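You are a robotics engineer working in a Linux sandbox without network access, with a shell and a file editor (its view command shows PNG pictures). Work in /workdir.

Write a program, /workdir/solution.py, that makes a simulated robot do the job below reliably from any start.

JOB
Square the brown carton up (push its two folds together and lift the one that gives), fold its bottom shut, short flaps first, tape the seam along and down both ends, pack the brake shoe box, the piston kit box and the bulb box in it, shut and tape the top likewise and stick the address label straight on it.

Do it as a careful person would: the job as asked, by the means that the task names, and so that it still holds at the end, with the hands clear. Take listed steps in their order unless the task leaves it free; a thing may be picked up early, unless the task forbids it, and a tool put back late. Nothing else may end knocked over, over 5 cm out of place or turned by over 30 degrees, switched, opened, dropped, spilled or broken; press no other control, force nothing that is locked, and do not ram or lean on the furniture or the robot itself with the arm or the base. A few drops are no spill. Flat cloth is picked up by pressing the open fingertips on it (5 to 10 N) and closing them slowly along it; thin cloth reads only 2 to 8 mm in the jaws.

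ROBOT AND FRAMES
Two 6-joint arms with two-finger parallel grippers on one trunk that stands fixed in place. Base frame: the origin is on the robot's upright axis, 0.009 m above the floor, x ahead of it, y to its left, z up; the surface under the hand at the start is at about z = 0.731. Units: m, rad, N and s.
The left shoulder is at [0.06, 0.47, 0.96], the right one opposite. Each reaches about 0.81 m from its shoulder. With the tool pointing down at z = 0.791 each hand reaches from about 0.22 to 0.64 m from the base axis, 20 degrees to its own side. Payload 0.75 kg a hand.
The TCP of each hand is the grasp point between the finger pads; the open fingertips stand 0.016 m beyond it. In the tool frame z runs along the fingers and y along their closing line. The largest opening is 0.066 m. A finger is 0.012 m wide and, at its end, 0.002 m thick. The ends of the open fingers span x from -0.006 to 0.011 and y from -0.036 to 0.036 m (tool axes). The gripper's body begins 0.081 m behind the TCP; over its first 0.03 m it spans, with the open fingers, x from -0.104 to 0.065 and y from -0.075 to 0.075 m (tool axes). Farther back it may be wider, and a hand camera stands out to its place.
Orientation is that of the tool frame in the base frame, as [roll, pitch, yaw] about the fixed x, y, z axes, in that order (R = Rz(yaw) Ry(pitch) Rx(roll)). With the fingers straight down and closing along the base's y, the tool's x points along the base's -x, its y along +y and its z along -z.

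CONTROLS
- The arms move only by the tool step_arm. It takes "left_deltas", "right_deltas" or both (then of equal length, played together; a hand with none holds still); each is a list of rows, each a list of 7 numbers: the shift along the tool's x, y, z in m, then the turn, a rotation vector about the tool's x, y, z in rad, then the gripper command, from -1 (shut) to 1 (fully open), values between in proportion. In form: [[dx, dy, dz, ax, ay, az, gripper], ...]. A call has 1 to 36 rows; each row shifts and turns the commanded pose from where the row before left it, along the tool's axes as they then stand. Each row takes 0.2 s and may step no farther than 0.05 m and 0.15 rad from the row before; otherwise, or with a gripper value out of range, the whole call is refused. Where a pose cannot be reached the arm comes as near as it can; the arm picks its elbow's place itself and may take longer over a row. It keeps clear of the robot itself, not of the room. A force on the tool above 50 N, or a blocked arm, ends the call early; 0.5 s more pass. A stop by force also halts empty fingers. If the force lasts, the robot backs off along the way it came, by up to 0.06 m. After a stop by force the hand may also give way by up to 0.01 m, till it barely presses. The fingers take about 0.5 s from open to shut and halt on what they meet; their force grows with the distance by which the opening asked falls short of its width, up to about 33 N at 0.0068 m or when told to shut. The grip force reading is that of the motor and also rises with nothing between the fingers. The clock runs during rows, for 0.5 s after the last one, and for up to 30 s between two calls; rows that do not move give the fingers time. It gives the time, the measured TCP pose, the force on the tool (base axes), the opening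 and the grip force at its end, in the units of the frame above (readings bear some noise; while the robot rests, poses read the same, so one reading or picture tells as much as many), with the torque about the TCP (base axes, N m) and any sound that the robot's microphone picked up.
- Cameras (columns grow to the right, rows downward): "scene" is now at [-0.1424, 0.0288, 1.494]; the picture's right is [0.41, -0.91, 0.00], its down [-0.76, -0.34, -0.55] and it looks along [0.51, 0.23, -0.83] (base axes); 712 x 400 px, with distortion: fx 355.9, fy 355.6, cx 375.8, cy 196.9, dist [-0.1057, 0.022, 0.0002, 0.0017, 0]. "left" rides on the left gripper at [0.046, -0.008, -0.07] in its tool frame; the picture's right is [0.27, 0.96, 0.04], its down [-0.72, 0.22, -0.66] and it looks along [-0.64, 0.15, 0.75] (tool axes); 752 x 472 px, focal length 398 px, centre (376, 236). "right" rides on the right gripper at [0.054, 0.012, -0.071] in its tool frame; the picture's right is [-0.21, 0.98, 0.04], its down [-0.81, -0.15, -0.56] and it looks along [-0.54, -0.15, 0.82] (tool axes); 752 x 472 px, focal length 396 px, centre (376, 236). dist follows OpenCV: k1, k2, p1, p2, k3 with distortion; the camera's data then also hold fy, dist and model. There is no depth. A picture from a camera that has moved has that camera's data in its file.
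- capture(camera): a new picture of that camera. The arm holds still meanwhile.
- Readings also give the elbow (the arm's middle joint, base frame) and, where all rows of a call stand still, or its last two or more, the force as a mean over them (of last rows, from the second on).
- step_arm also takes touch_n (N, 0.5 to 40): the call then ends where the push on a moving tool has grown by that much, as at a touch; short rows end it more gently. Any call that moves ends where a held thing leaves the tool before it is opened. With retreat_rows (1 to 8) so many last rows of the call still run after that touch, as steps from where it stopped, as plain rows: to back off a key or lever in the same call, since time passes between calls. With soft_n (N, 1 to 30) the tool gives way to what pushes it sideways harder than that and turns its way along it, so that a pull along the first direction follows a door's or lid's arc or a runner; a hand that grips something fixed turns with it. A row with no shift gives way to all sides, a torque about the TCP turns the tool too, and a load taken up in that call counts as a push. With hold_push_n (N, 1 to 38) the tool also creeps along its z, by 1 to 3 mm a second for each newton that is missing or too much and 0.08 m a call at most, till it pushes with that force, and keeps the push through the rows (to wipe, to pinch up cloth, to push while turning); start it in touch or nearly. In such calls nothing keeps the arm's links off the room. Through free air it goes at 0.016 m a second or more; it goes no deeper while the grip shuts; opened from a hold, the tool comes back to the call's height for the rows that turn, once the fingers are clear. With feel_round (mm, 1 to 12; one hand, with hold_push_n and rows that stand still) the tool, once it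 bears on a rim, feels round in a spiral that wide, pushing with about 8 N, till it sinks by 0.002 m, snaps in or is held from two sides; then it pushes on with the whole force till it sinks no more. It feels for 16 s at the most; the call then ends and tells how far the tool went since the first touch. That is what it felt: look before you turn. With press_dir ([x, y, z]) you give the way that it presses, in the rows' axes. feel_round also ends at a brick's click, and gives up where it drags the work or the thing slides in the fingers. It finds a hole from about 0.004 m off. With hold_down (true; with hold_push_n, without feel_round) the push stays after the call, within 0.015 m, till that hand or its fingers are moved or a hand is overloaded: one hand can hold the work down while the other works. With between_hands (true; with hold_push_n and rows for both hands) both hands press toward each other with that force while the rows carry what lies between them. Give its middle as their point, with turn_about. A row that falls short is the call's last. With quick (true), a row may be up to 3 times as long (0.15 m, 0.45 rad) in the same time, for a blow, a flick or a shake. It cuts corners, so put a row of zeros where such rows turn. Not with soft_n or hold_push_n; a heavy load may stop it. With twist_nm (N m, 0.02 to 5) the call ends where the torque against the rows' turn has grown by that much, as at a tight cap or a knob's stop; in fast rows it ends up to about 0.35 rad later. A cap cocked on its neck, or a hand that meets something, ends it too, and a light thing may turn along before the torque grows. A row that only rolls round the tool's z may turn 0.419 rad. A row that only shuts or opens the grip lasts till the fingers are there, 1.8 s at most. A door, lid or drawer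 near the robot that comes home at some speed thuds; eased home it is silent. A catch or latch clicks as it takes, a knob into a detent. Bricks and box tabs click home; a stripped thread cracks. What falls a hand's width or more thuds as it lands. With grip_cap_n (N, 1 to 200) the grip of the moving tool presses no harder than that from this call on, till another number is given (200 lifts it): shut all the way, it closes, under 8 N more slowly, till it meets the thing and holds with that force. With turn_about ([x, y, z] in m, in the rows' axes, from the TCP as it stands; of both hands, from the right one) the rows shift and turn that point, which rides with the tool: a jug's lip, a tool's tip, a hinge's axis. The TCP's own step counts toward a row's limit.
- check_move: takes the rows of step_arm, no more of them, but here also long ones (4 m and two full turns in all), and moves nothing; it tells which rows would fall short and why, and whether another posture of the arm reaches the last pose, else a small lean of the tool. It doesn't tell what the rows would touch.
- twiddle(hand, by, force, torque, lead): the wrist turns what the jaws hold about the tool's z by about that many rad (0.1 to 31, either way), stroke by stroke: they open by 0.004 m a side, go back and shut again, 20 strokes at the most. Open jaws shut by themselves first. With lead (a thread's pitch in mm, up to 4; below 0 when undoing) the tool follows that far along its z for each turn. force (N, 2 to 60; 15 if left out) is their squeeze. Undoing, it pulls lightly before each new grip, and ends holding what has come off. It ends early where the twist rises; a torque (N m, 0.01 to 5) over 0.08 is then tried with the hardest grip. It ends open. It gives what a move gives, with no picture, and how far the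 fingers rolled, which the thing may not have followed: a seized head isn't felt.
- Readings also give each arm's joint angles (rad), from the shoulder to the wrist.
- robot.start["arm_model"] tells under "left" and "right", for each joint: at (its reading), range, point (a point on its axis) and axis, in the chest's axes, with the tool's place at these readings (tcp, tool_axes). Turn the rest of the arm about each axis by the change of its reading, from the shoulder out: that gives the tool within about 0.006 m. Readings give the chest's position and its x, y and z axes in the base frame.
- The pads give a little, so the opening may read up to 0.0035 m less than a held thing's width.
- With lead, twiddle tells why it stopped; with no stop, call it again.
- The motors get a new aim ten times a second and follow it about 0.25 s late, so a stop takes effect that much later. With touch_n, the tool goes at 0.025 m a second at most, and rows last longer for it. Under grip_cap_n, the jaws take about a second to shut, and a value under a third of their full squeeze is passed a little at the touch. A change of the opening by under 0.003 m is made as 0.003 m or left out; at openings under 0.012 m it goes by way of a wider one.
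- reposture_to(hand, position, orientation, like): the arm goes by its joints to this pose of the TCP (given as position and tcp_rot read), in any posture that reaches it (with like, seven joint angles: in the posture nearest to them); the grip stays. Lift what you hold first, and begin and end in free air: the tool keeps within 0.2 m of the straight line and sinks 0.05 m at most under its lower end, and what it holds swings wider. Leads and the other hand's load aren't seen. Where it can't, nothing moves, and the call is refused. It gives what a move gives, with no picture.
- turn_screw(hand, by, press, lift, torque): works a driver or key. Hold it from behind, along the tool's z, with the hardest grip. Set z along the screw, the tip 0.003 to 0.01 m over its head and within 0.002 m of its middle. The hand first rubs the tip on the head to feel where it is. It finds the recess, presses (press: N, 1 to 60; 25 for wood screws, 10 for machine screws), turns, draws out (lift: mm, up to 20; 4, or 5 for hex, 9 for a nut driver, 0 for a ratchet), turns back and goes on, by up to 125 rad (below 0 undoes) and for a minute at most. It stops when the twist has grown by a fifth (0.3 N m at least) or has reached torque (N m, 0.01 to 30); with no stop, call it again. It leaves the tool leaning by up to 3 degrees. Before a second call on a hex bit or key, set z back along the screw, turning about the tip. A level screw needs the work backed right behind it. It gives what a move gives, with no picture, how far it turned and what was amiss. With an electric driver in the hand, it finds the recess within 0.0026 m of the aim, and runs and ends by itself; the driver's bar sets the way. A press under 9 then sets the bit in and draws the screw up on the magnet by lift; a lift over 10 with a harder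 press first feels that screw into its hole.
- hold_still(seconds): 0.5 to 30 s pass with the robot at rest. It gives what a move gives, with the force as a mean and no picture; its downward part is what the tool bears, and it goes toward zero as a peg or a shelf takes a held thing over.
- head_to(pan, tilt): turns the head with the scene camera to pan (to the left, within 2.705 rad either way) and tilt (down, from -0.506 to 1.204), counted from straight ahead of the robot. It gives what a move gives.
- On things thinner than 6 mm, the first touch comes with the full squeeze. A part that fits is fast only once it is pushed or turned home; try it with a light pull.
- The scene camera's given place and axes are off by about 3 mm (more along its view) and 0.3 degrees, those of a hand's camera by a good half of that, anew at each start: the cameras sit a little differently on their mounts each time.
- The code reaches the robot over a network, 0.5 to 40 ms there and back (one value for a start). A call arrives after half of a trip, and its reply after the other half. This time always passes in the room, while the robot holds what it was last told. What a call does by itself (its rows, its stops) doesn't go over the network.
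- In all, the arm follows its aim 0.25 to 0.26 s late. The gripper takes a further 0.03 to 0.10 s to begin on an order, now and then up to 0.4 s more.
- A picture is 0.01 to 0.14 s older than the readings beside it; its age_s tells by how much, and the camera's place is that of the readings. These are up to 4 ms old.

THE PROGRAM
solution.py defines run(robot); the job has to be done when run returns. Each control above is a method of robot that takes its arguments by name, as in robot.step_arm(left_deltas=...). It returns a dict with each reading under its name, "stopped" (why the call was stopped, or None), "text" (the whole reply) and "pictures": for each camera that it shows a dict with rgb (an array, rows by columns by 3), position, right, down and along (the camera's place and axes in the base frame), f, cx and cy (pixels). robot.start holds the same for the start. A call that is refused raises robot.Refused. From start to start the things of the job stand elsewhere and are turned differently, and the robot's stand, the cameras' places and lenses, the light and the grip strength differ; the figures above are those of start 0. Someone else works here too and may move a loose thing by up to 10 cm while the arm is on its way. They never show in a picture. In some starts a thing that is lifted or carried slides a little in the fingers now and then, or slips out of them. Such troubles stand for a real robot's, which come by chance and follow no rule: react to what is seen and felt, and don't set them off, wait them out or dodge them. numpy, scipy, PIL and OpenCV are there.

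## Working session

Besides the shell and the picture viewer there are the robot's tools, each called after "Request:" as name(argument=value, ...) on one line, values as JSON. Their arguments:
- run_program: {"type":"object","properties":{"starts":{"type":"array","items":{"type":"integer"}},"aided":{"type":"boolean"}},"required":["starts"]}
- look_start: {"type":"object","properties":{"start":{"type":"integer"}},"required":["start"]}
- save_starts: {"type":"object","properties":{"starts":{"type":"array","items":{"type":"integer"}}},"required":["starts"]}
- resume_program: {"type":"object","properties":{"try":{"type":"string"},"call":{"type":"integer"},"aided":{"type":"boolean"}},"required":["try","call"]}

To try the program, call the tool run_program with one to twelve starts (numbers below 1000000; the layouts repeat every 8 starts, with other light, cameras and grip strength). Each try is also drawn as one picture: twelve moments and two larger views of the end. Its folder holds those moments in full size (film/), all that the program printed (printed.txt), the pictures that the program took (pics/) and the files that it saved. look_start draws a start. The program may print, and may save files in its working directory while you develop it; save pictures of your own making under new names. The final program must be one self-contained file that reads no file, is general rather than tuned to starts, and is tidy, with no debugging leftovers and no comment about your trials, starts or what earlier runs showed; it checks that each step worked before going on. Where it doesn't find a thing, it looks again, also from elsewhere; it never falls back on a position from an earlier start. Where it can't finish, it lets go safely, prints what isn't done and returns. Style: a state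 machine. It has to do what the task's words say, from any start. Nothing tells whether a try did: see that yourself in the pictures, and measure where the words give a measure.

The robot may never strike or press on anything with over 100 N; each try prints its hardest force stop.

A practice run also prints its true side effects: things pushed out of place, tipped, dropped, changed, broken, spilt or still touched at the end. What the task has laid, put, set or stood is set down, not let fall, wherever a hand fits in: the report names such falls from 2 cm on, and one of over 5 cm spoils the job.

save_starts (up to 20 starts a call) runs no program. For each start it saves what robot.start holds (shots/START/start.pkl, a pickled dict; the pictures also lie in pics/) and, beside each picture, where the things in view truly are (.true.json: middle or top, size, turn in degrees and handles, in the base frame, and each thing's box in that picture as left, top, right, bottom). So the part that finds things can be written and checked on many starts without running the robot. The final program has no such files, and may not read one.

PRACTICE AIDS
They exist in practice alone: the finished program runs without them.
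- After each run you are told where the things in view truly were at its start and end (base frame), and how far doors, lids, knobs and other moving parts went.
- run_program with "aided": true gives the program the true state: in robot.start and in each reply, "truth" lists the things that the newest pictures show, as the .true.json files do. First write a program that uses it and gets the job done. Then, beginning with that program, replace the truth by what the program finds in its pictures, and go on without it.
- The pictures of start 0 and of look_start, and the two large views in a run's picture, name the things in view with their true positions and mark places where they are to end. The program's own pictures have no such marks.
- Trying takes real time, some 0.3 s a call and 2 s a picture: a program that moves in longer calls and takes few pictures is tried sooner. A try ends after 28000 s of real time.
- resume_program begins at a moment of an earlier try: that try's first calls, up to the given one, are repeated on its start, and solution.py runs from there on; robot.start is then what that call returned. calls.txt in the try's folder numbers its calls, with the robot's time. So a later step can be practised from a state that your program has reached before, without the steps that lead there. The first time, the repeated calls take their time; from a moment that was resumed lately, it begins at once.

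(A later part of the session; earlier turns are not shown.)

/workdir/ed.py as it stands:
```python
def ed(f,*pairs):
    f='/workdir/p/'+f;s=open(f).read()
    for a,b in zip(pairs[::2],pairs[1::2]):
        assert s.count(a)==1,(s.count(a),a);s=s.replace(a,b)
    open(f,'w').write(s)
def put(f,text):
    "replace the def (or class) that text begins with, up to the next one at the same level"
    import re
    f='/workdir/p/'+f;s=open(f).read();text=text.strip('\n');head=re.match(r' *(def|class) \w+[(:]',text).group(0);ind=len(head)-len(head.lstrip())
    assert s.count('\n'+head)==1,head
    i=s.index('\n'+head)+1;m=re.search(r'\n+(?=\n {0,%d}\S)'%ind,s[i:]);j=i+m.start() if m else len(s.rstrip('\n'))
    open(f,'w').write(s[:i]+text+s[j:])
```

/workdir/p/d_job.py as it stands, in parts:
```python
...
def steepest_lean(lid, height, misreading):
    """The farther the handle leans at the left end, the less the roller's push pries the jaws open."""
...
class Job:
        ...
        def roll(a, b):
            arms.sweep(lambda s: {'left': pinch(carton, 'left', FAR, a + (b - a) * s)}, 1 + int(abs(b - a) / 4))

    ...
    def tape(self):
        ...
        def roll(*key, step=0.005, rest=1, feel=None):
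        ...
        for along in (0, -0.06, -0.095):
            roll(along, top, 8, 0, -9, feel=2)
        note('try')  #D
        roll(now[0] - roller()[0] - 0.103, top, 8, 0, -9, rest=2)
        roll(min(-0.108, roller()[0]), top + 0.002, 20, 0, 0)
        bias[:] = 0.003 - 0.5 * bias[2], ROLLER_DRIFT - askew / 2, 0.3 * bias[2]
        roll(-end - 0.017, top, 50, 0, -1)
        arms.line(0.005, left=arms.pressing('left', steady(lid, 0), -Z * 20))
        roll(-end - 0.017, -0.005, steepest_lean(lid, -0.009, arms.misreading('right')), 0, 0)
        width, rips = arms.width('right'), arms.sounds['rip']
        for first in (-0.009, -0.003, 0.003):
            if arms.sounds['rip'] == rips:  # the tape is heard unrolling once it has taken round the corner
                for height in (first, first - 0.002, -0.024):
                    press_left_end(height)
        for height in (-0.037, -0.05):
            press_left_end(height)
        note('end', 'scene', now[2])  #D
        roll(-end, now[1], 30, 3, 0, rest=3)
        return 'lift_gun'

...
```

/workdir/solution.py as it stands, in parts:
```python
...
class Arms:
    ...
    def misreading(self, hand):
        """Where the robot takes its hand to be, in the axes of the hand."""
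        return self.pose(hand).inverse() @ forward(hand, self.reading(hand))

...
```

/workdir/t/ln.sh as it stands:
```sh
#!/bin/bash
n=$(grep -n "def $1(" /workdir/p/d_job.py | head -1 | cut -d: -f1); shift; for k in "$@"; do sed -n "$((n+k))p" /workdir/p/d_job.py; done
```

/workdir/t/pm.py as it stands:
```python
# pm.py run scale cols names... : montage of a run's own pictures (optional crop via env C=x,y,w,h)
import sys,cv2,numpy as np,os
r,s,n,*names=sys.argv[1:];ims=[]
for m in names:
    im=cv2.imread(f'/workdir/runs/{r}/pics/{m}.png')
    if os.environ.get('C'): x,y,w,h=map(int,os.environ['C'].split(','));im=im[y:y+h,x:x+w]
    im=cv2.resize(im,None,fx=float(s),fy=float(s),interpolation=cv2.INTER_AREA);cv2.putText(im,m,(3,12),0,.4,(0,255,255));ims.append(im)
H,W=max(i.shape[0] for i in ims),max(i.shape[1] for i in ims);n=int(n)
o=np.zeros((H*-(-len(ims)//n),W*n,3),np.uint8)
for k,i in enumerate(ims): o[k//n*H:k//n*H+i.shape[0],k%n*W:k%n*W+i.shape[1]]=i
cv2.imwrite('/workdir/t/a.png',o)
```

```bash
cd /workdir && cat > /tmp/e.py <<'E'
from ed import *
ed('d_job.py','''        roll(-end - 0.017, -0.005, steepest_lean(lid, -0.009, arms.misreading('right')), 0, 0)
        width, rips = arms.width('right'), arms.sounds['rip']
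        for first in (-0.009, -0.003, 0.003):
            if arms.sounds['rip'] == rips:  # the tape is heard unrolling once it has taken round the corner
''','''        width, rips, unfelt = arms.width('right'), arms.sounds['rip'], bias[0]
        for first in (-0.01, -0.015, -0.003):
            if arms.sounds['rip'] == rips:  # the tape is heard unrolling once it has taken round the corner
                bias[0] = unfelt
                roll(-end - 0.017, first + 0.004, steepest_lean(lid, first, arms.misreading('right')), 0, 0)
''')
E
python3 - < /tmp/e.py; ./mk2 -final && awk 'length>140' solution.py | wc -l; python3 -m pyflakes solution.py 2>&1 | head; sed -n 1,135p solution.py
```

```text
built 1822 lines
0
python3.13: No module named pyflakes
"""Erects, packs, tapes and labels a carton with two arms. Units: m, rad, N; names ending in _deg hold degrees."""
from collections import Counter, namedtuple
from contextlib import suppress
from dataclasses import dataclass, replace
from functools import cache
from itertools import product

import cv2
import numpy as np
from scipy.ndimage import gaussian_filter1d, map_coordinates, maximum_filter1d
from scipy.optimize import minimize
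from scipy.spatial import ConvexHull
from scipy.spatial.transform import Rotation

# ---------------------------------------------------------------- geometry

rad, deg, sin, cos, norm = np.radians, np.degrees, np.sin, np.cos, np.linalg.norm
X, Y, Z = np.eye(3)


def vec(*values):
    return np.array(values, float)


def unit(v):
    return v / norm(v)


def turn(axis, angle):
    x, y, z = axis
    k = np.array([[0, -z, y], [z, 0, -x], [-y, x, 0]])
    return np.eye(3) + sin(angle) * k + (1 - cos(angle)) * k @ k


def from_rotvec(v):
    angle = norm(v)
    return turn(v / angle, angle) if angle > 1e-12 else np.eye(3)


def to_rotvec(R):
    return Rotation.from_matrix(R).as_rotvec()


def wrap(angle, period=2 * np.pi):
    return (angle + period / 2) % period - period / 2


def heading(v):
    return np.arctan2(v[1], v[0])


def level(angle):
    return vec(cos(angle), sin(angle), 0)


def axes(z, x):
    """Tool axes with the fingers along z and the camera on the side of x."""
    z = unit(z)
    x = unit(x - z * (x @ z))
    return np.column_stack([x, np.cross(z, x), z])


def dipped(direction, dip_deg):
    """A level direction, tipped downward."""
    return direction * cos(rad(dip_deg)) - Z * sin(rad(dip_deg))


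def mix(a, b, s):
    return [x + (y - x) * s for x, y in zip(a, b)]


@dataclass
class Pose:
    """A frame in the base frame; for a hand, gap is the opening of its jaws (None leaves them)."""
    p: np.ndarray
    R: np.ndarray
    gap: float = None

    def at(self, x, y, z):
        return self.p + self.R @ vec(x, y, z)

    def __matmul__(self, local):
        return replace(local, p=self.at(*local.p), R=self.R @ local.R)

    def inverse(self):
        return Pose(-self.R.T @ self.p, self.R.T)

    def moved(self, shift):
        return replace(self, p=self.p + shift)

    def back(self, distance):
        return self.moved(-self.R[:, 2] * distance)

    def toward(self, other, s):
        return Pose(self.p + (other.p - self.p) * s, self.R @ from_rotvec(to_rotvec(self.R.T @ other.R) * s), other.gap)


def nudge(change, pivot=np.zeros(3)):
    """A shift by change[:3] and a turn about a pivot by change[3:]."""
    R = from_rotvec(change[3:])
    return Pose(change[:3] + pivot - R @ pivot, R)


def fingertips(point, R, gap=None, x=0.004, y=0.0):
    """The hand pose that puts the spot (x, y) of the fingers' end plane on a point."""
    return Pose(point - R @ vec(x, y, 0.016), R, gap)


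class Trouble(Exception):
    """A step did not work."""


def require(condition, trouble):
    if not condition:
        raise Trouble(trouble)


# ---------------------------------------------------------------- arms

HANDS = ('left', 'right')
SIDE = {'left': -1.0, 'right': 1.0}
SHOULDER = {'left': vec(0.06, 0.47, 0.96), 'right': vec(0.06, -0.47, 0.96)}
UPPER_ARM, FOREARM, HAND, ELBOW_CRANK = 0.30586, 0.3, 0.19974, 0.196
JOINT_LOW = vec(-3.054, -1.815, 0.035, -3.054, -1.8326, -3.054)
JOINT_HIGH = vec(3.054, 1.2217, 3.1067, 3.054, 2.199, 3.054)
JOINT_FRICTION, FRICTION_PER_SAG = vec(0.0026, 0.0055, 0.0035, 0.0018, 0.0034, 0.0036), vec(0, 0.57, 0.6, 0.2, 0, 0)
JOINT_SAG, LOAD_SAG = vec(0, 0.05, 0.021, 0.11, 0.07, 0), vec(0, 0.0057, 0.0027, 0.019, 0.0095, 0.057)
JOINT_STIFFNESS = vec(160, 280, 330, 40, 160, 20)
WIDE = 0.066


def forward(hand, q):
    s = SIDE[hand]
    base = turn(Z, s * q[0])
    forearm = base @ turn(Y, q[1] + q[2])
```

Request:
run_program(starts=[120,121,122,123,124,125,126,127,1028,2038])

```text
start 120: the program ran to its end; ended at 1176 s after 584 calls; force stops 0; side effects: none; picture: runs/150_start120/film.png
truly, at the start (base frame, m): brown carton middle [0.451, -0.077, 0.733], turned -102.0 degrees; brake shoe box middle [0.369, 0.165, 0.751], turned -101.0 degrees; brown carton inside top [0.407, -0.068, 0.81], turned -102.0 degrees; piston kit box middle [0.481, 0.194, 0.752], turned -119.0 degrees; bulb box middle [0.538, 0.12, 0.749], turned -104.0 degrees; address label middle [0.648, 0.126, 0.806], turned -102.0 degrees; brown carton front bottom flap middle [0.364, -0.059, 0.733], turned to 0.0 degrees (shut 90.0, open 0.0); brown carton left bottom flap middle [0.375, -0.025, 0.74], turned to 0.0 degrees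 (shut 90.0, open 0.0); brown carton back bottom flap middle [0.333, -0.205, 0.742], turned to 0.0 degrees (shut 90.0, open 0.0); brown carton left wall middle [0.459, -0.043, 0.74], turned to 2.0 degrees (shut 90.0, open 0.0); brown carton back wall middle [0.42, -0.224, 0.742], turned to 178.0 degrees (shut 90.0, open 0.0); brown carton left top flap middle [0.542, -0.061, 0.74], turned to 0.0 degrees (shut 90.0, open 0.0); brown carton front top flap middle [0.538, -0.096, 0.733], turned to 0.0 degrees (shut 90.0, open 0.0); brown carton back top flap middle [0.506, -0.243, 0.742], turned to 0.0 degrees (shut 90.0, open 0.0); label feeder middle [0.674, 0.12, 0.769], turned -102.0 degrees; carton leaflet middle [0.722, -0.213, 0.864], turned -102.0 degrees
truly, at the end (base frame, m): address label middle [0.418, -0.121, 0.836], turned -149.0 degrees; brown carton right top flap middle [0.459, -0.183, 0.83], turned to 90.0 degrees (shut 90.0, open 0.0); brown carton back top flap middle [0.388, -0.14, 0.834], turned to 90.3 degrees (shut 90.0, open 0.0); brown carton back wall middle [0.355, -0.159, 0.783], turned to 90.4 degrees (shut 90.0, open 0.0); red tape gun middle [0.398, -0.45, 0.76], turned -68.0 degrees; brown carton right wall middle [0.478, -0.215, 0.783], turned to 89.6 degrees (shut 90.0, open 0.0); brown carton front top flap middle [0.454, -0.099, 0.834], turned to 90.3 degrees (shut 90.0, open 0.0); brown carton left top flap middle [0.383, -0.056, 0.83], turned to 90.0 degrees (shut 90.0, open 0.0)
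truly, parts that move: brown carton front bottom flap turns from 90 (shut) to 0 (open) degrees: 0 at the start, 0 to 90.3 on the way, 90 at the end; brown carton left bottom flap turns from 90 (shut) to 0 (open) degrees: 0 at the start, 0 to 128.1 on the way, 89.8 at the end; brown carton back bottom flap turns from 90 (shut) to 0 (open) degrees: 0 at the start, -0.3 to 90.3 on the way, 90 at the end; brown carton left wall turns from 90 (shut) to 0 (open) degrees: 2 at the start, 2 to 134.6 on the way, 89.6 at the end; brown carton back wall turns from 90 (shut) to 0 (open) degrees: 178 at the start, 45.4 to 178 on the way, 90.4 at the end; brown carton left top flap turns from 90 (shut) to 0 (open) degrees: 0 at the start, 0 to 121.5 on the way, 90 at the end; brown carton front top flap turns from 90 (shut) to 0 (open) degrees: 0 at the start, -1.2 to 90.3 on the way, 90.3 at the end; brown carton back top flap turns from 90 (shut) to 0 (open) degrees: 0 at the start, -1.7 to 90.3 on the way, 90.3 at the end

start 121: the program ran to its end; ended at 1875 s after 900 calls; force stops 0; side effects: none; picture: runs/150_start121/film.png
truly, at the start (base frame, m): brown carton middle [0.342, 0.053, 0.75], turned -64.0 degrees; brake shoe box middle [0.297, 0.317, 0.769], turned -70.0 degrees; brown carton inside top [0.302, 0.033, 0.827], turned -64.0 degrees; piston kit box middle [0.38, 0.297, 0.77], turned -79.0 degrees; bulb box middle [0.448, 0.305, 0.767], turned -91.0 degrees; address label middle [0.546, 0.308, 0.824], turned -106.0 degrees; brown carton left bottom flap middle [0.25, 0.047, 0.757], turned to 0.0 degrees (shut 90.0, open 0.0); brown carton front bottom flap middle [0.262, 0.014, 0.75], turned to 0.0 degrees (shut 90.0, open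 0.0); brown carton left wall middle [0.326, 0.084, 0.757], turned to 2.0 degrees (shut 90.0, open 0.0); brown carton left top flap middle [0.403, 0.122, 0.757], turned to 0.0 degrees (shut 90.0, open 0.0); brown carton back bottom flap middle [0.328, -0.121, 0.759], turned to 0.0 degrees (shut 90.0, open 0.0); brown carton front top flap middle [0.422, 0.092, 0.75], turned to 0.0 degrees (shut 90.0, open 0.0); brown carton back wall middle [0.408, -0.082, 0.759], turned to 178.0 degrees (shut 90.0, open 0.0); brown carton back top flap middle [0.488, -0.042, 0.759], turned to 0.0 degrees (shut 90.0, open 0.0); label feeder middle [0.571, 0.301, 0.786], turned -106.0 degrees; carton leaflet middle [0.689, -0.02, 0.881], turned -89.0 degrees
truly, at the end (base frame, m): address label middle [0.411, -0.089, 0.853], turned -146.0 degrees; brown carton right top flap middle [0.453, -0.149, 0.848], turned to 90.0 degrees (shut 90.0, open 0.0); brown carton back top flap middle [0.38, -0.11, 0.851], turned to 90.2 degrees (shut 90.0, open 0.0); red tape gun middle [0.477, -0.351, 0.777], turned 41.0 degrees; brown carton back wall middle [0.348, -0.131, 0.801], turned to 90.4 degrees (shut 90.0, open 0.0); brown carton right wall middle [0.475, -0.18, 0.801], turned to 89.6 degrees (shut 90.0, open 0.0); brown carton front top flap middle [0.443, -0.066, 0.851], turned to 90.3 degrees (shut 90.0, open 0.0); brown carton left top flap middle [0.37, -0.027, 0.848], turned to 90.0 degrees (shut 90.0, open 0.0); label feeder middle [0.571, 0.301, 0.786], turned -106.0 degrees
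truly, parts that move: brown carton left bottom flap turns from 90 (shut) to 0 (open) degrees: 0 at the start, 0 to 127.6 on the way, 89.8 at the end; brown carton front bottom flap turns from 90 (shut) to 0 (open) degrees: 0 at the start, 0 to 90.3 on the way, 90 at the end; brown carton left wall turns from 90 (shut) to 0 (open) degrees: 2 at the start, 2 to 135 on the way, 89.6 at the end; brown carton left top flap turns from 90 (shut) to 0 (open) degrees: 0 at the start, 0 to 122.1 on the way, 90 at the end; brown carton back bottom flap turns from 90 (shut) to 0 (open) degrees: 0 at the start, 0 to 90.3 on the way, 90 at the end; brown carton front top flap turns from 90 (shut) to 0 (open) degrees: 0 at the start, -1.1 to 90.3 on the way, 90.3 at the end; brown carton back wall turns from 90 (shut) to 0 (open) degrees: 178 at the start, 45 to 178 on the way, 90.4 at the end; brown carton back top flap turns from 90 (shut) to 0 (open) degrees: 0 at the start, -1.5 to 90.3 on the way, 90.2 at the end
tape: stopped in row 4 (right hand): the arm was blocked; the commanded pose is now the measured one
tape: stopped in row 5 (right hand): the arm was blocked (hand on the robot's body); the commanded pose is now the measured one
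tape: stopped in row 5 (right hand): the arm was blocked (hand on the robot's body); the commanded pose is now the measured one

start 122: the program ran to its end; ended at 1342 s after 676 calls; force stops 0; side effects: none; picture: runs/150_start122/film.png
truly, at the start (base frame, m): brown carton middle [0.442, -0.044, 0.735], turned -92.0 degrees; brake shoe box middle [0.481, 0.22, 0.755], turned -77.0 degrees; brown carton inside top [0.398, -0.042, 0.812], turned -92.0 degrees; piston kit box middle [0.571, 0.183, 0.756], turned -102.0 degrees; bulb box middle [0.65, 0.227, 0.753], turned -93.0 degrees; address label middle [0.742, 0.218, 0.809], turned -97.0 degrees; brown carton back bottom flap middle [0.347, -0.19, 0.744], turned to 0.0 degrees (shut 90.0, open 0.0); brown carton front bottom flap middle [0.353, -0.04, 0.735], turned to 0.0 degrees (shut 90.0, open 0.0); brown carton left bottom flap middle [0.359, -0.005, 0.742], turned to 0.0 degrees (shut 90.0, open 0.0); brown carton back wall middle [0.436, -0.194, 0.744], turned to 178.0 degrees (shut 90.0, open 0.0); brown carton left wall middle [0.444, -0.009, 0.742], turned to 2.0 degrees (shut 90.0, open 0.0); brown carton back top flap middle [0.524, -0.198, 0.744], turned to 0.0 degrees (shut 90.0, open 0.0); brown carton front top flap middle [0.531, -0.048, 0.735], turned to 0.0 degrees (shut 90.0, open 0.0); brown carton left top flap middle [0.528, -0.013, 0.742], turned to 0.0 degrees (shut 90.0, open 0.0)
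truly, at the end (base frame, m): address label middle [0.419, -0.114, 0.838], turned -145.0 degrees; brown carton back top flap middle [0.388, -0.132, 0.836], turned to 90.3 degrees (shut 90.0, open 0.0); brown carton right top flap middle [0.462, -0.172, 0.833], turned to 90.0 degrees (shut 90.0, open 0.0); brown carton back wall middle [0.356, -0.154, 0.786], turned to 89.5 degrees (shut 90.0, open 0.0); brown carton right wall middle [0.483, -0.204, 0.786], turned to 90.5 degrees (shut 90.0, open 0.0); brown carton front top flap middle [0.453, -0.091, 0.836], turned to 90.3 degrees (shut 90.0, open 0.0); brown carton left top flap middle [0.379, -0.051, 0.833], turned to 90.0 degrees (shut 90.0, open 0.0); red tape gun middle [0.529, -0.428, 0.762], turned -30.0 degrees
truly, parts that move: brown carton back bottom flap turns from 90 (shut) to 0 (open) degrees: 0 at the start, -0.8 to 90.3 on the way, 90 at the end; brown carton front bottom flap turns from 90 (shut) to 0 (open) degrees: 0 at the start, -0.9 to 90.3 on the way, 90 at the end; brown carton left bottom flap turns from 90 (shut) to 0 (open) degrees: 0 at the start, 0 to 129 on the way, 89.8 at the end; brown carton back wall turns from 90 (shut) to 0 (open) degrees: 178 at the start, 45 to 178 on the way, 89.5 at the end; brown carton left wall turns from 90 (shut) to 0 (open) degrees: 2 at the start, 2 to 135 on the way, 90.5 at the end; brown carton back top flap turns from 90 (shut) to 0 (open) degrees: 0 at the start, -1.5 to 90.3 on the way, 90.3 at the end; brown carton front top flap turns from 90 (shut) to 0 (open) degrees: 0 at the start, -1 to 90.3 on the way, 90.3 at the end; brown carton left top flap turns from 90 (shut) to 0 (open) degrees: 0 at the start, 0 to 122 on the way, 90 at the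 end
pick_box: stopped in row 10 (left hand): the held thing left the tool; the commanded pose is now the measured one
pick_box: stopped in row 10 (left hand): the held thing left the tool; the commanded pose is now the measured one
pick_box: stopped in row 8 (left hand): the held thing left the tool; the commanded pose is now the measured one

start 123: the program ran to its end; ended at 1184 s after 582 calls; force stops 0; side effects: none; picture: runs/150_start123/film.png
truly, at the start (base frame, m): brown carton middle [0.428, 0.043, 0.735], turned -87.0 degrees; brake shoe box middle [0.302, 0.265, 0.755], turned -77.0 degrees; brown carton inside top [0.383, 0.041, 0.811], turned -87.0 degrees; piston kit box middle [0.388, 0.317, 0.757], turned -77.0 degrees; bulb box middle [0.465, 0.276, 0.753], turned -92.0 degrees; address label middle [0.573, 0.283, 0.808], turned -82.0 degrees; brown carton left bottom flap middle [0.341, 0.074, 0.741], turned to 0.0 degrees (shut 90.0, open 0.0); brown carton front bottom flap middle [0.339, 0.038, 0.735], turned to 0.0 degrees (shut 90.0, open 0.0); brown carton back bottom flap middle [0.348, -0.111, 0.744], turned to 0.0 degrees (shut 90.0, open 0.0); brown carton left wall middle [0.426, 0.078, 0.741], turned to 2.0 degrees (shut 90.0, open 0.0); brown carton back wall middle [0.436, -0.106, 0.744], turned to 178.0 degrees (shut 90.0, open 0.0); label feeder middle [0.598, 0.287, 0.77], turned -82.0 degrees; brown carton left top flap middle [0.511, 0.083, 0.741], turned to 0.0 degrees (shut 90.0, open 0.0); brown carton front top flap middle [0.517, 0.048, 0.735], turned to 0.0 degrees (shut 90.0, open 0.0); brown carton back top flap middle [0.525, -0.101, 0.744], turned to 0.0 degrees (shut 90.0, open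 0.0)
truly, at the end (base frame, m): address label middle [0.412, -0.111, 0.838], turned -146.0 degrees; brown carton back top flap middle [0.382, -0.133, 0.836], turned to 90.3 degrees (shut 90.0, open 0.0); brown carton right top flap middle [0.454, -0.172, 0.832], turned to 90.0 degrees (shut 90.0, open 0.0); brown carton back wall middle [0.35, -0.154, 0.785], turned to 90.7 degrees (shut 90.0, open 0.0); brown carton right wall middle [0.476, -0.204, 0.785], turned to 89.3 degrees (shut 90.0, open 0.0); brown carton front top flap middle [0.446, -0.088, 0.836], turned to 90.3 degrees (shut 90.0, open 0.0); red tape gun middle [0.515, -0.348, 0.762], turned -5.0 degrees; brown carton left top flap middle [0.373, -0.049, 0.832], turned to 90.0 degrees (shut 90.0, open 0.0)
truly, parts that move: brown carton left bottom flap turns from 90 (shut) to 0 (open) degrees: 0 at the start, 0 to 129.6 on the way, 89.9 at the end; brown carton front bottom flap turns from 90 (shut) to 0 (open) degrees: 0 at the start, 0 to 90.3 on the way, 90 at the end; brown carton back bottom flap turns from 90 (shut) to 0 (open) degrees: 0 at the start, -0.6 to 90.3 on the way, 90 at the end; brown carton left wall turns from 90 (shut) to 0 (open) degrees: 2 at the start, 2 to 134.4 on the way, 89.3 at the end; brown carton back wall turns from 90 (shut) to 0 (open) degrees: 178 at the start, 45.6 to 178 on the way, 90.7 at the end; brown carton left top flap turns from 90 (shut) to 0 (open) degrees: 0 at the start, 0 to 122.1 on the way, 90 at the end; brown carton front top flap turns from 90 (shut) to 0 (open) degrees: 0 at the start, -1.3 to 90.3 on the way, 90.3 at the end; brown carton back top flap turns from 90 (shut) to 0 (open) degrees: 0 at the start, -1.7 to 90.3 on the way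, 90.3 at the end

start 124: the program ran to its end; ended at 1186 s after 592 calls; force stops 0; side effects: none; picture: runs/150_start124/film.png
truly, at the start (base frame, m): brown carton middle [0.413, -0.099, 0.747], turned -83.0 degrees; brake shoe box middle [0.404, 0.141, 0.767], turned -93.0 degrees; brown carton inside top [0.369, -0.105, 0.824], turned -83.0 degrees; piston kit box middle [0.57, 0.072, 0.769], turned 48.0 degrees; bulb box middle [0.506, 0.171, 0.765], turned 95.0 degrees; address label middle [0.685, 0.166, 0.82], turned -104.0 degrees; brown carton back bottom flap middle [0.344, -0.259, 0.756], turned to 0.0 degrees (shut 90.0, open 0.0); brown carton back wall middle [0.432, -0.248, 0.756], turned to 178.0 degrees (shut 90.0, open 0.0); brown carton front bottom flap middle [0.325, -0.11, 0.747], turned to 0.0 degrees (shut 90.0, open 0.0); brown carton left bottom flap middle [0.324, -0.075, 0.754], turned to 0.0 degrees (shut 90.0, open 0.0); brown carton left wall middle [0.408, -0.064, 0.754], turned to 2.0 degrees (shut 90.0, open 0.0); brown carton back top flap middle [0.52, -0.237, 0.756], turned to 0.0 degrees (shut 90.0, open 0.0); brown carton front top flap middle [0.501, -0.088, 0.747], turned to 0.0 degrees (shut 90.0, open 0.0); brown carton left top flap middle [0.493, -0.054, 0.754], turned to 0.0 degrees (shut 90.0, open 0.0); red tape gun middle [0.387, -0.441, 0.774], turned -45.0 degrees; carton leaflet middle [0.744, -0.191, 0.878], turned -105.0 degrees
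truly, at the end (base frame, m): address label middle [0.42, -0.112, 0.85], turned -148.0 degrees; brown carton right top flap middle [0.458, -0.171, 0.844], turned to 90.0 degrees (shut 90.0, open 0.0); brown carton back top flap middle [0.387, -0.129, 0.848], turned to 90.2 degrees (shut 90.0, open 0.0); red tape gun middle [0.385, -0.451, 0.774], turned -48.0 degrees; brown carton back wall middle [0.355, -0.15, 0.798], turned to 90.7 degrees (shut 90.0, open 0.0); brown carton right wall middle [0.479, -0.203, 0.798], turned to 89.3 degrees (shut 90.0, open 0.0); brown carton front top flap middle [0.452, -0.087, 0.848], turned to 90.3 degrees (shut 90.0, open 0.0); brown carton left top flap middle [0.381, -0.046, 0.844], turned to 90.0 degrees (shut 90.0, open 0.0)
truly, parts that move: brown carton back bottom flap turns from 90 (shut) to 0 (open) degrees: 0 at the start, -0.2 to 90.3 on the way, 90 at the end; brown carton back wall turns from 90 (shut) to 0 (open) degrees: 178 at the start, 45 to 178 on the way, 90.7 at the end; brown carton front bottom flap turns from 90 (shut) to 0 (open) degrees: 0 at the start, -0.1 to 90.3 on the way, 90 at the end; brown carton left bottom flap turns from 90 (shut) to 0 (open) degrees: 0 at the start, 0 to 128.1 on the way, 89.8 at the end; brown carton left wall turns from 90 (shut) to 0 (open) degrees: 2 at the start, 2 to 135 on the way, 89.3 at the end; brown carton back top flap turns from 90 (shut) to 0 (open) degrees: 0 at the start, -2.4 to 90.3 on the way, 90.2 at the end; brown carton front top flap turns from 90 (shut) to 0 (open) degrees: 0 at the start, -1.1 to 90.3 on the way, 90.3 at the end; brown carton left top flap turns from 90 (shut) to 0 (open) degrees: 0 at the start, 0 to 121.5 on the way, 90 at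 the end

start 125: the program ran to its end; ended at 1236 s after 603 calls; force stops 0; side effects: none; picture: runs/150_start125/film.png
truly, at the start (base frame, m): brown carton middle [0.446, -0.056, 0.748], turned -101.0 degrees; brake shoe box middle [0.664, 0.099, 0.766], turned 97.0 degrees; brown carton inside top [0.402, -0.047, 0.825], turned -101.0 degrees; piston kit box middle [0.432, 0.14, 0.768], turned 97.0 degrees; bulb box middle [0.569, 0.195, 0.764], turned -89.0 degrees; address label middle [0.741, 0.218, 0.822], turned -128.0 degrees; brown carton back bottom flap middle [0.329, -0.185, 0.757], turned to 0.0 degrees (shut 90.0, open 0.0); brown carton front bottom flap middle [0.359, -0.038, 0.748], turned to 0.0 degrees (shut 90.0, open 0.0); brown carton left bottom flap middle [0.369, -0.005, 0.755], turned to 0.0 degrees (shut 90.0, open 0.0); brown carton back wall middle [0.416, -0.203, 0.757], turned to 178.0 degrees (shut 90.0, open 0.0); brown carton left wall middle [0.453, -0.021, 0.755], turned to 2.0 degrees (shut 90.0, open 0.0); brown carton back top flap middle [0.503, -0.22, 0.757], turned to 0.0 degrees (shut 90.0, open 0.0); brown carton front top flap middle [0.533, -0.073, 0.748], turned to 0.0 degrees (shut 90.0, open 0.0); brown carton left top flap middle [0.536, -0.038, 0.755], turned to 0.0 degrees (shut 90.0, open 0.0); red tape gun middle [0.481, -0.432, 0.776], turned 28.0 degrees
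truly, at the end (base frame, m): address label middle [0.421, -0.107, 0.851], turned -146.0 degrees; brown carton right top flap middle [0.461, -0.167, 0.846], turned to 90.0 degrees (shut 90.0, open 0.0); brown carton back top flap middle [0.389, -0.127, 0.849], turned to 90.3 degrees (shut 90.0, open 0.0); brown carton back wall middle [0.357, -0.147, 0.799], turned to 90.4 degrees (shut 90.0, open 0.0); brown carton right wall middle [0.482, -0.199, 0.799], turned to 89.6 degrees (shut 90.0, open 0.0); red tape gun middle [0.481, -0.438, 0.776], turned 25.0 degrees; brown carton front top flap middle [0.454, -0.084, 0.849], turned to 90.3 degrees (shut 90.0, open 0.0); brown carton left top flap middle [0.381, -0.043, 0.846], turned to 90.0 degrees (shut 90.0, open 0.0)
truly, parts that move: brown carton back bottom flap turns from 90 (shut) to 0 (open) degrees: 0 at the start, -0.3 to 90.3 on the way, 90 at the end; brown carton front bottom flap turns from 90 (shut) to 0 (open) degrees: 0 at the start, 0 to 90.3 on the way, 90 at the end; brown carton left bottom flap turns from 90 (shut) to 0 (open) degrees: 0 at the start, 0 to 129.4 on the way, 89.8 at the end; brown carton back wall turns from 90 (shut) to 0 (open) degrees: 178 at the start, 45 to 178 on the way, 90.4 at the end; brown carton left wall turns from 90 (shut) to 0 (open) degrees: 2 at the start, 2 to 135 on the way, 89.6 at the end; brown carton back top flap turns from 90 (shut) to 0 (open) degrees: 0 at the start, -2.3 to 90.3 on the way, 90.3 at the end; brown carton front top flap turns from 90 (shut) to 0 (open) degrees: 0 at the start, -0.6 to 90.3 on the way, 90.3 at the end; brown carton left top flap turns from 90 (shut) to 0 (open) degrees: 0 at the start, 0 to 122 on the way, 90 at the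 end
pick_box: the brake shoe box has moved

start 126: the program ran to its end; ended at 940 s after 485 calls; force stops 0; side effects: none; picture: runs/150_start126/film.png
truly, at the start (base frame, m): brown carton middle [0.451, -0.105, 0.737], turned -105.0 degrees; brake shoe box middle [0.476, 0.147, 0.758], turned 62.0 degrees; brown carton inside top [0.408, -0.094, 0.814], turned -105.0 degrees; piston kit box middle [0.391, 0.169, 0.759], turned 65.0 degrees; bulb box middle [0.555, 0.093, 0.756], turned -115.0 degrees; address label middle [0.657, 0.089, 0.81], turned -105.0 degrees; brown carton front bottom flap middle [0.365, -0.082, 0.737], turned to 0.0 degrees (shut 90.0, open 0.0); brown carton back bottom flap middle [0.327, -0.227, 0.746], turned to 0.0 degrees (shut 90.0, open 0.0); brown carton left bottom flap middle [0.378, -0.049, 0.744], turned to 0.0 degrees (shut 90.0, open 0.0); brown carton back wall middle [0.413, -0.25, 0.746], turned to 178.0 degrees (shut 90.0, open 0.0); brown carton left wall middle [0.46, -0.071, 0.744], turned to 2.0 degrees (shut 90.0, open 0.0); brown carton left top flap middle [0.542, -0.092, 0.744], turned to 0.0 degrees (shut 90.0, open 0.0); brown carton front top flap middle [0.537, -0.127, 0.737], turned to 0.0 degrees (shut 90.0, open 0.0); brown carton back top flap middle [0.499, -0.272, 0.746], turned to 0.0 degrees (shut 90.0, open 0.0)
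truly, at the end (base frame, m): brown carton middle [0.323, -0.144, 0.862], turned -58.0 degrees; brake shoe box middle [0.476, 0.152, 0.758], turned 62.0 degrees; brown carton inside top [0.388, -0.103, 0.906], turned -58.0 degrees; piston kit box middle [0.391, 0.169, 0.759], turned 65.0 degrees; bulb box middle [0.555, 0.093, 0.756], turned -115.0 degrees; address label middle [0.657, 0.089, 0.81], turned -105.0 degrees; brown carton right bottom flap middle [0.427, -0.165, 0.909], turned to 90.0 degrees (shut 90.0, open 0.0); brown carton front bottom flap middle [0.355, -0.124, 0.912], turned to 90.3 degrees (shut 90.0, open 0.0); brown carton right wall middle [0.447, -0.198, 0.862], turned to 90.1 degrees (shut 90.0, open 0.0); brown carton back bottom flap middle [0.421, -0.082, 0.912], turned to 90.3 degrees (shut 90.0, open 0.0); brown carton left bottom flap middle [0.349, -0.04, 0.909], turned to 90.0 degrees (shut 90.0, open 0.0); brown carton right top flap middle [0.447, -0.198, 0.777], turned to 0.0 degrees (shut 90.0, open 0.0); brown carton front top flap middle [0.324, -0.143, 0.773], turned to 1.4 degrees (shut 90.0, open 0.0); brown carton back wall middle [0.453, -0.062, 0.862], turned to 89.9 degrees (shut 90.0, open 0.0); red tape gun middle [0.572, -0.48, 0.785], turned 98.0 degrees; brown carton left wall middle [0.329, -0.008, 0.862], turned to 90.1 degrees (shut 90.0, open 0.0)
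truly, parts that move: brown carton front bottom flap turns from 90 (shut) to 0 (open) degrees: 0 at the start, -1.1 to 90.3 on the way, 90.3 at the end; brown carton back bottom flap turns from 90 (shut) to 0 (open) degrees: 0 at the start, -0.9 to 90.3 on the way, 90.3 at the end; brown carton left bottom flap turns from 90 (shut) to 0 (open) degrees: 0 at the start, 0 to 128.2 on the way, 90 at the end; brown carton back wall turns from 90 (shut) to 0 (open) degrees: 178 at the start, 45.6 to 178 on the way, 89.9 at the end; brown carton left wall turns from 90 (shut) to 0 (open) degrees: 2 at the start, 2 to 134.4 on the way, 90.1 at the end; brown carton left top flap turns from 90 (shut) to 0 (open) degrees: 0 at the start, 0 to 0 on the way, 0 at the end; brown carton front top flap turns from 90 (shut) to 0 (open) degrees: 0 at the start, -1.6 to 4.5 on the way, 1.4 at the end; brown carton back top flap turns from 90 (shut) to 0 (open) degrees: 0 at the start, -2.1 to 2.9 on the way, -0.7 at the end
check_tape: the tape does not run along the whole seam and down both ends
take_gun: stopped in row 12 (right hand): the held thing left the tool; the commanded pose is now the measured one
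tape: stopped in row 18 (right hand): the held thing left the tool; the commanded pose is now the measured one
take_gun: the tape gun is not to be seen as it should stand
take_gun: the tape gun is not to be seen as it should stand
take_gun: the tape gun is not to be seen as it should stand
take_gun: the tape gun is not to be seen as it should stand
Not done: shut and tape the bottom; pack the boxes; shut and tape the top; stick the label on

start 127: the program ran to its end; ended at 1206 s after 588 calls; force stops 0; side effects: none; picture: runs/150_start127/film.png
truly, at the start (base frame, m): brown carton middle [0.45, -0.101, 0.735], turned -104.0 degrees; brake shoe box middle [0.383, 0.111, 0.753], turned -89.0 degrees; brown carton inside top [0.406, -0.091, 0.812], turned -104.0 degrees; piston kit box middle [0.535, 0.115, 0.755], turned 61.0 degrees; bulb box middle [0.459, 0.134, 0.751], turned 67.0 degrees; address label middle [0.654, 0.095, 0.808], turned -104.0 degrees; brown carton front bottom flap middle [0.363, -0.08, 0.735], turned to 0.0 degrees (shut 90.0, open 0.0); brown carton back bottom flap middle [0.327, -0.225, 0.744], turned to 0.0 degrees (shut 90.0, open 0.0); brown carton left bottom flap middle [0.376, -0.047, 0.742], turned to 0.0 degrees (shut 90.0, open 0.0); brown carton back wall middle [0.413, -0.247, 0.744], turned to 178.0 degrees (shut 90.0, open 0.0); brown carton left wall middle [0.458, -0.067, 0.742], turned to 2.0 degrees (shut 90.0, open 0.0); brown carton front top flap middle [0.536, -0.123, 0.735], turned to 0.0 degrees (shut 90.0, open 0.0); brown carton left top flap middle [0.54, -0.088, 0.742], turned to 0.0 degrees (shut 90.0, open 0.0); brown carton back top flap middle [0.499, -0.269, 0.744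], turned to 0.0 degrees (shut 90.0, open 0.0); carton leaflet middle [0.716, -0.246, 0.866], turned -104.0 degrees
truly, at the end (base frame, m): brown carton middle [0.492, -0.073, 0.785], turned -60.0 degrees; address label middle [0.424, -0.113, 0.838], turned -150.0 degrees; brown carton right top flap middle [0.461, -0.176, 0.832], turned to 90.0 degrees (shut 90.0, open 0.0); brown carton back top flap middle [0.392, -0.131, 0.836], turned to 90.2 degrees (shut 90.0, open 0.0); brown carton back wall middle [0.358, -0.15, 0.785], turned to 90.4 degrees (shut 90.0, open 0.0); brown carton right wall middle [0.48, -0.209, 0.785], turned to 89.6 degrees (shut 90.0, open 0.0); brown carton front top flap middle [0.458, -0.092, 0.836], turned to 90.3 degrees (shut 90.0, open 0.0); red tape gun middle [0.417, -0.515, 0.762], turned -115.0 degrees; brown carton left top flap middle [0.389, -0.048, 0.832], turned to 90.0 degrees (shut 90.0, open 0.0)
truly, parts that move: brown carton front bottom flap turns from 90 (shut) to 0 (open) degrees: 0 at the start, -0.1 to 90.3 on the way, 90 at the end; brown carton back bottom flap turns from 90 (shut) to 0 (open) degrees: 0 at the start, 0 to 90.3 on the way, 90 at the end; brown carton left bottom flap turns from 90 (shut) to 0 (open) degrees: 0 at the start, 0 to 128.7 on the way, 89.8 at the end; brown carton back wall turns from 90 (shut) to 0 (open) degrees: 178 at the start, 45 to 178 on the way, 90.4 at the end; brown carton left wall turns from 90 (shut) to 0 (open) degrees: 2 at the start, 2 to 135 on the way, 89.6 at the end; brown carton front top flap turns from 90 (shut) to 0 (open) degrees: 0 at the start, -0.8 to 90.3 on the way, 90.3 at the end; brown carton left top flap turns from 90 (shut) to 0 (open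) degrees: 0 at the start, 0 to 121.3 on the way, 90 at the end; brown carton back top flap turns from 90 (shut) to 0 (open) degrees: 0 at the start, -2.3 to 90.3 on the way, 90.2 at the end

start 1028: the program ran to its end; ended at 1187 s after 593 calls; force stops 0; side effects: none; picture: runs/150_start1028/film.png
truly, at the start (base frame, m): brown carton middle [0.413, -0.099, 0.747], turned -83.0 degrees; brake shoe box middle [0.404, 0.141, 0.767], turned -93.0 degrees; brown carton inside top [0.369, -0.105, 0.824], turned -83.0 degrees; piston kit box middle [0.57, 0.072, 0.769], turned 48.0 degrees; bulb box middle [0.506, 0.171, 0.765], turned 95.0 degrees; address label middle [0.685, 0.166, 0.82], turned -104.0 degrees; brown carton front bottom flap middle [0.325, -0.11, 0.747], turned to 0.0 degrees (shut 90.0, open 0.0); brown carton left bottom flap middle [0.324, -0.075, 0.754], turned to 0.0 degrees (shut 90.0, open 0.0); brown carton back bottom flap middle [0.344, -0.259, 0.756], turned to 0.0 degrees (shut 90.0, open 0.0); brown carton left wall middle [0.408, -0.064, 0.754], turned to 2.0 degrees (shut 90.0, open 0.0); brown carton back wall middle [0.432, -0.248, 0.756], turned to 178.0 degrees (shut 90.0, open 0.0); brown carton left top flap middle [0.493, -0.054, 0.754], turned to 0.0 degrees (shut 90.0, open 0.0); brown carton front top flap middle [0.501, -0.088, 0.747], turned to 0.0 degrees (shut 90.0, open 0.0); brown carton back top flap middle [0.52, -0.237, 0.756], turned to 0.0 degrees (shut 90.0, open 0.0); red tape gun middle [0.387, -0.441, 0.774], turned -45.0 degrees
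truly, at the end (base frame, m): address label middle [0.422, -0.11, 0.85], turned -148.0 degrees; brown carton right top flap middle [0.463, -0.17, 0.844], turned to 90.0 degrees (shut 90.0, open 0.0); brown carton back top flap middle [0.392, -0.129, 0.848], turned to 90.2 degrees (shut 90.0, open 0.0); red tape gun middle [0.385, -0.443, 0.774], turned -45.0 degrees; brown carton back wall middle [0.36, -0.149, 0.798], turned to 90.6 degrees (shut 90.0, open 0.0); brown carton right wall middle [0.484, -0.203, 0.798], turned to 89.4 degrees (shut 90.0, open 0.0); brown carton front top flap middle [0.457, -0.087, 0.848], turned to 90.3 degrees (shut 90.0, open 0.0); brown carton left top flap middle [0.385, -0.045, 0.844], turned to 90.0 degrees (shut 90.0, open 0.0)
truly, parts that move: brown carton front bottom flap turns from 90 (shut) to 0 (open) degrees: 0 at the start, 0 to 90.3 on the way, 90 at the end; brown carton left bottom flap turns from 90 (shut) to 0 (open) degrees: 0 at the start, -0.1 to 128.6 on the way, 89.8 at the end; brown carton back bottom flap turns from 90 (shut) to 0 (open) degrees: 0 at the start, -1 to 90.3 on the way, 90 at the end; brown carton left wall turns from 90 (shut) to 0 (open) degrees: 2 at the start, 2 to 135 on the way, 89.4 at the end; brown carton back wall turns from 90 (shut) to 0 (open) degrees: 178 at the start, 45 to 178 on the way, 90.6 at the end; brown carton left top flap turns from 90 (shut) to 0 (open) degrees: 0 at the start, 0 to 122 on the way, 90 at the end; brown carton front top flap turns from 90 (shut) to 0 (open) degrees: 0 at the start, -0.9 to 90.3 on the way, 90.3 at the end; brown carton back top flap turns from 90 (shut) to 0 (open) degrees: 0 at the start, -2.6 to 90.3 on the way, 90.2 at the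 end

start 2038: the program ran to its end; ended at 1304 s after 651 calls; force stops 0; side effects: none; picture: runs/150_start2038/film.png
truly, at the start (base frame, m): brake shoe box middle [0.476, 0.147, 0.758], turned 62.0 degrees; brown carton inside top [0.408, -0.094, 0.814], turned -105.0 degrees; piston kit box middle [0.391, 0.169, 0.759], turned 65.0 degrees; bulb box middle [0.555, 0.093, 0.756], turned -115.0 degrees; address label middle [0.657, 0.089, 0.81], turned -105.0 degrees; brown carton back bottom flap middle [0.327, -0.227, 0.746], turned to 0.0 degrees (shut 90.0, open 0.0); brown carton front bottom flap middle [0.365, -0.082, 0.737], turned to 0.0 degrees (shut 90.0, open 0.0); brown carton left bottom flap middle [0.378, -0.049, 0.744], turned to 0.0 degrees (shut 90.0, open 0.0); brown carton back wall middle [0.413, -0.25, 0.746], turned to 178.0 degrees (shut 90.0, open 0.0); brown carton left wall middle [0.46, -0.071, 0.744], turned to 2.0 degrees (shut 90.0, open 0.0); brown carton back top flap middle [0.499, -0.272, 0.746], turned to 0.0 degrees (shut 90.0, open 0.0); brown carton front top flap middle [0.537, -0.127, 0.737], turned to 0.0 degrees (shut 90.0, open 0.0); brown carton left top flap middle [0.542, -0.092, 0.744], turned to 0.0 degrees (shut 90.0, open 0.0); red tape gun middle [0.411, -0.478, 0.764], turned -29.0 degrees
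truly, at the end (base frame, m): address label middle [0.413, -0.108, 0.84], turned -147.0 degrees; brown carton right top flap middle [0.454, -0.173, 0.834], turned to 90.0 degrees (shut 90.0, open 0.0); brown carton back top flap middle [0.383, -0.133, 0.838], turned to 90.3 degrees (shut 90.0, open 0.0); brown carton back wall middle [0.351, -0.153, 0.788], turned to 90.6 degrees (shut 90.0, open 0.0); brown carton right wall middle [0.475, -0.206, 0.788], turned to 89.4 degrees (shut 90.0, open 0.0); red tape gun middle [0.414, -0.477, 0.764], turned -30.0 degrees; brown carton front top flap middle [0.447, -0.09, 0.838], turned to 90.3 degrees (shut 90.0, open 0.0); brown carton left top flap middle [0.376, -0.049, 0.834], turned to 90.0 degrees (shut 90.0, open 0.0)
truly, parts that move: brown carton back bottom flap turns from 90 (shut) to 0 (open) degrees: 0 at the start, 0 to 90.3 on the way, 90 at the end; brown carton front bottom flap turns from 90 (shut) to 0 (open) degrees: 0 at the start, 0 to 90.3 on the way, 90 at the end; brown carton left bottom flap turns from 90 (shut) to 0 (open) degrees: 0 at the start, -0.1 to 128.5 on the way, 89.8 at the end; brown carton back wall turns from 90 (shut) to 0 (open) degrees: 178 at the start, 45 to 178 on the way, 90.6 at the end; brown carton left wall turns from 90 (shut) to 0 (open) degrees: 2 at the start, 2 to 135 on the way, 89.4 at the end; brown carton back top flap turns from 90 (shut) to 0 (open) degrees: 0 at the start, -2.6 to 90.3 on the way, 90.3 at the end; brown carton front top flap turns from 90 (shut) to 0 (open) degrees: 0 at the start, -0.8 to 90.3 on the way, 90.3 at the end; brown carton left top flap turns from 90 (shut) to 0 (open) degrees: 0 at the start, 0 to 121.7 on the way, 90 at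 the end
tip_over: the carton has not come to its place
pick_box: stopped in row 9 (left hand): the held thing left the tool; the commanded pose is now the measured one
```

```bash
cd /workdir; cp -r p old/p150; cp solution.py old/solution150.py; ls runs/150_start126 runs/150_start126/film; head -3 runs/150_start126/calls.txt | cut -c1-300; grep -n -i "stop" runs/150_start126/calls.txt | cut -c1-200;  grep -n -i "stop" runs/150_start121/calls.txt | cut -c1-200; ls runs/150_start126/pics | grep png | sed 's/.png//' | tr '\n' ' ' | cut -c400-1800
```

```text
runs/150_start126:
calls.txt
film
film.png
pics
printed.txt
solution.py

runs/150_start126/film:
00_0s.png
01_73s.png
02_208s.png
03_340s.png
04_492s.png
05_653s.png
06_729s.png
07_785s.png
08_828s.png
09_856s.png
10_912s.png
11_940s.png
1 1.2 s head_to
2 2.0 s reposture_to
3 2.7 s reposture_to
ight 198_scene 213_scene 215_left 225_left 228_left 230_left 232_left 234_left 274_scene 275_scene 277_left 278_right 292_scene 293_scene 299_scene 305_scene 308_right 333_scene 334_scene 340_scene 346_scene 349_right 359_scene 373_scene 375_left 393_scene 394_scene 400_scene 406_scene 408_scene 411_scene 425_scene 426_scene 432_scene 438_scene 440_scene 443_scene 457_scene 458_scene 464_scene 470_scene 472_scene 475_scene 489_scene 490_scene 496_scene 502_scene 504_scene 507_scene 
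```

View /workdir/runs/150_start126/film.png

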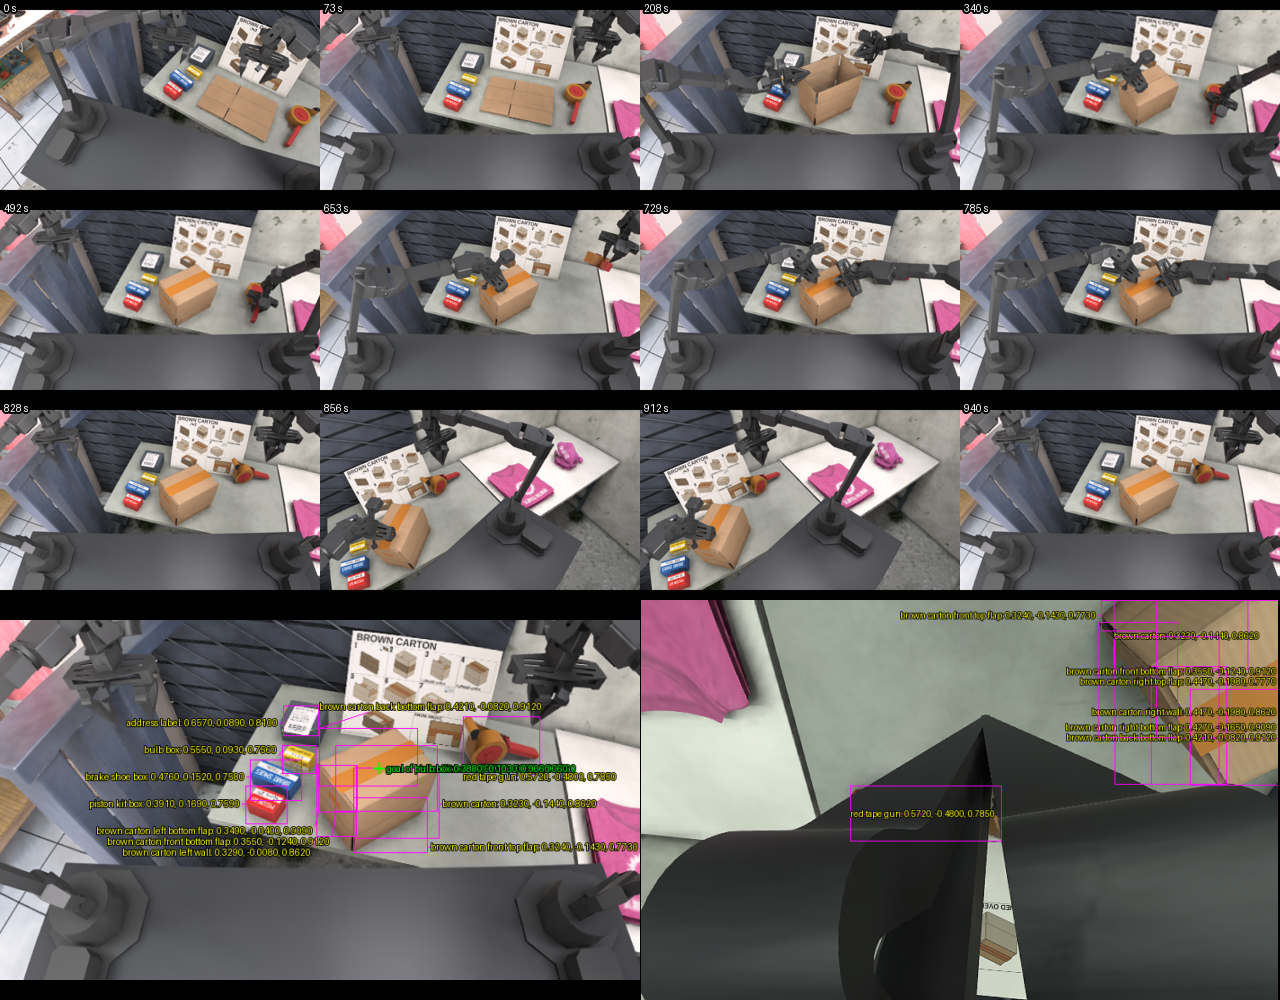

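```bash
cd /workdir && sed -n '370,380p' runs/150_start126/calls.txt | tr '\n' ';'; python3 t/pm.py 150_start126 0.55 3 215_left 277_left 278_right 359_scene 373_scene 375_left
```

```text
370 741.9 s capture;371 744.8 s head_to;372 744.8 s capture;373 747.7 s head_to;374 749.3 s head_to;375 749.3 s capture;376 752.3 s head_to;377 753.8 s step_arm;378 754.7 s step_arm;379 755.6 s step_arm;380 756.6 s step_arm;
```

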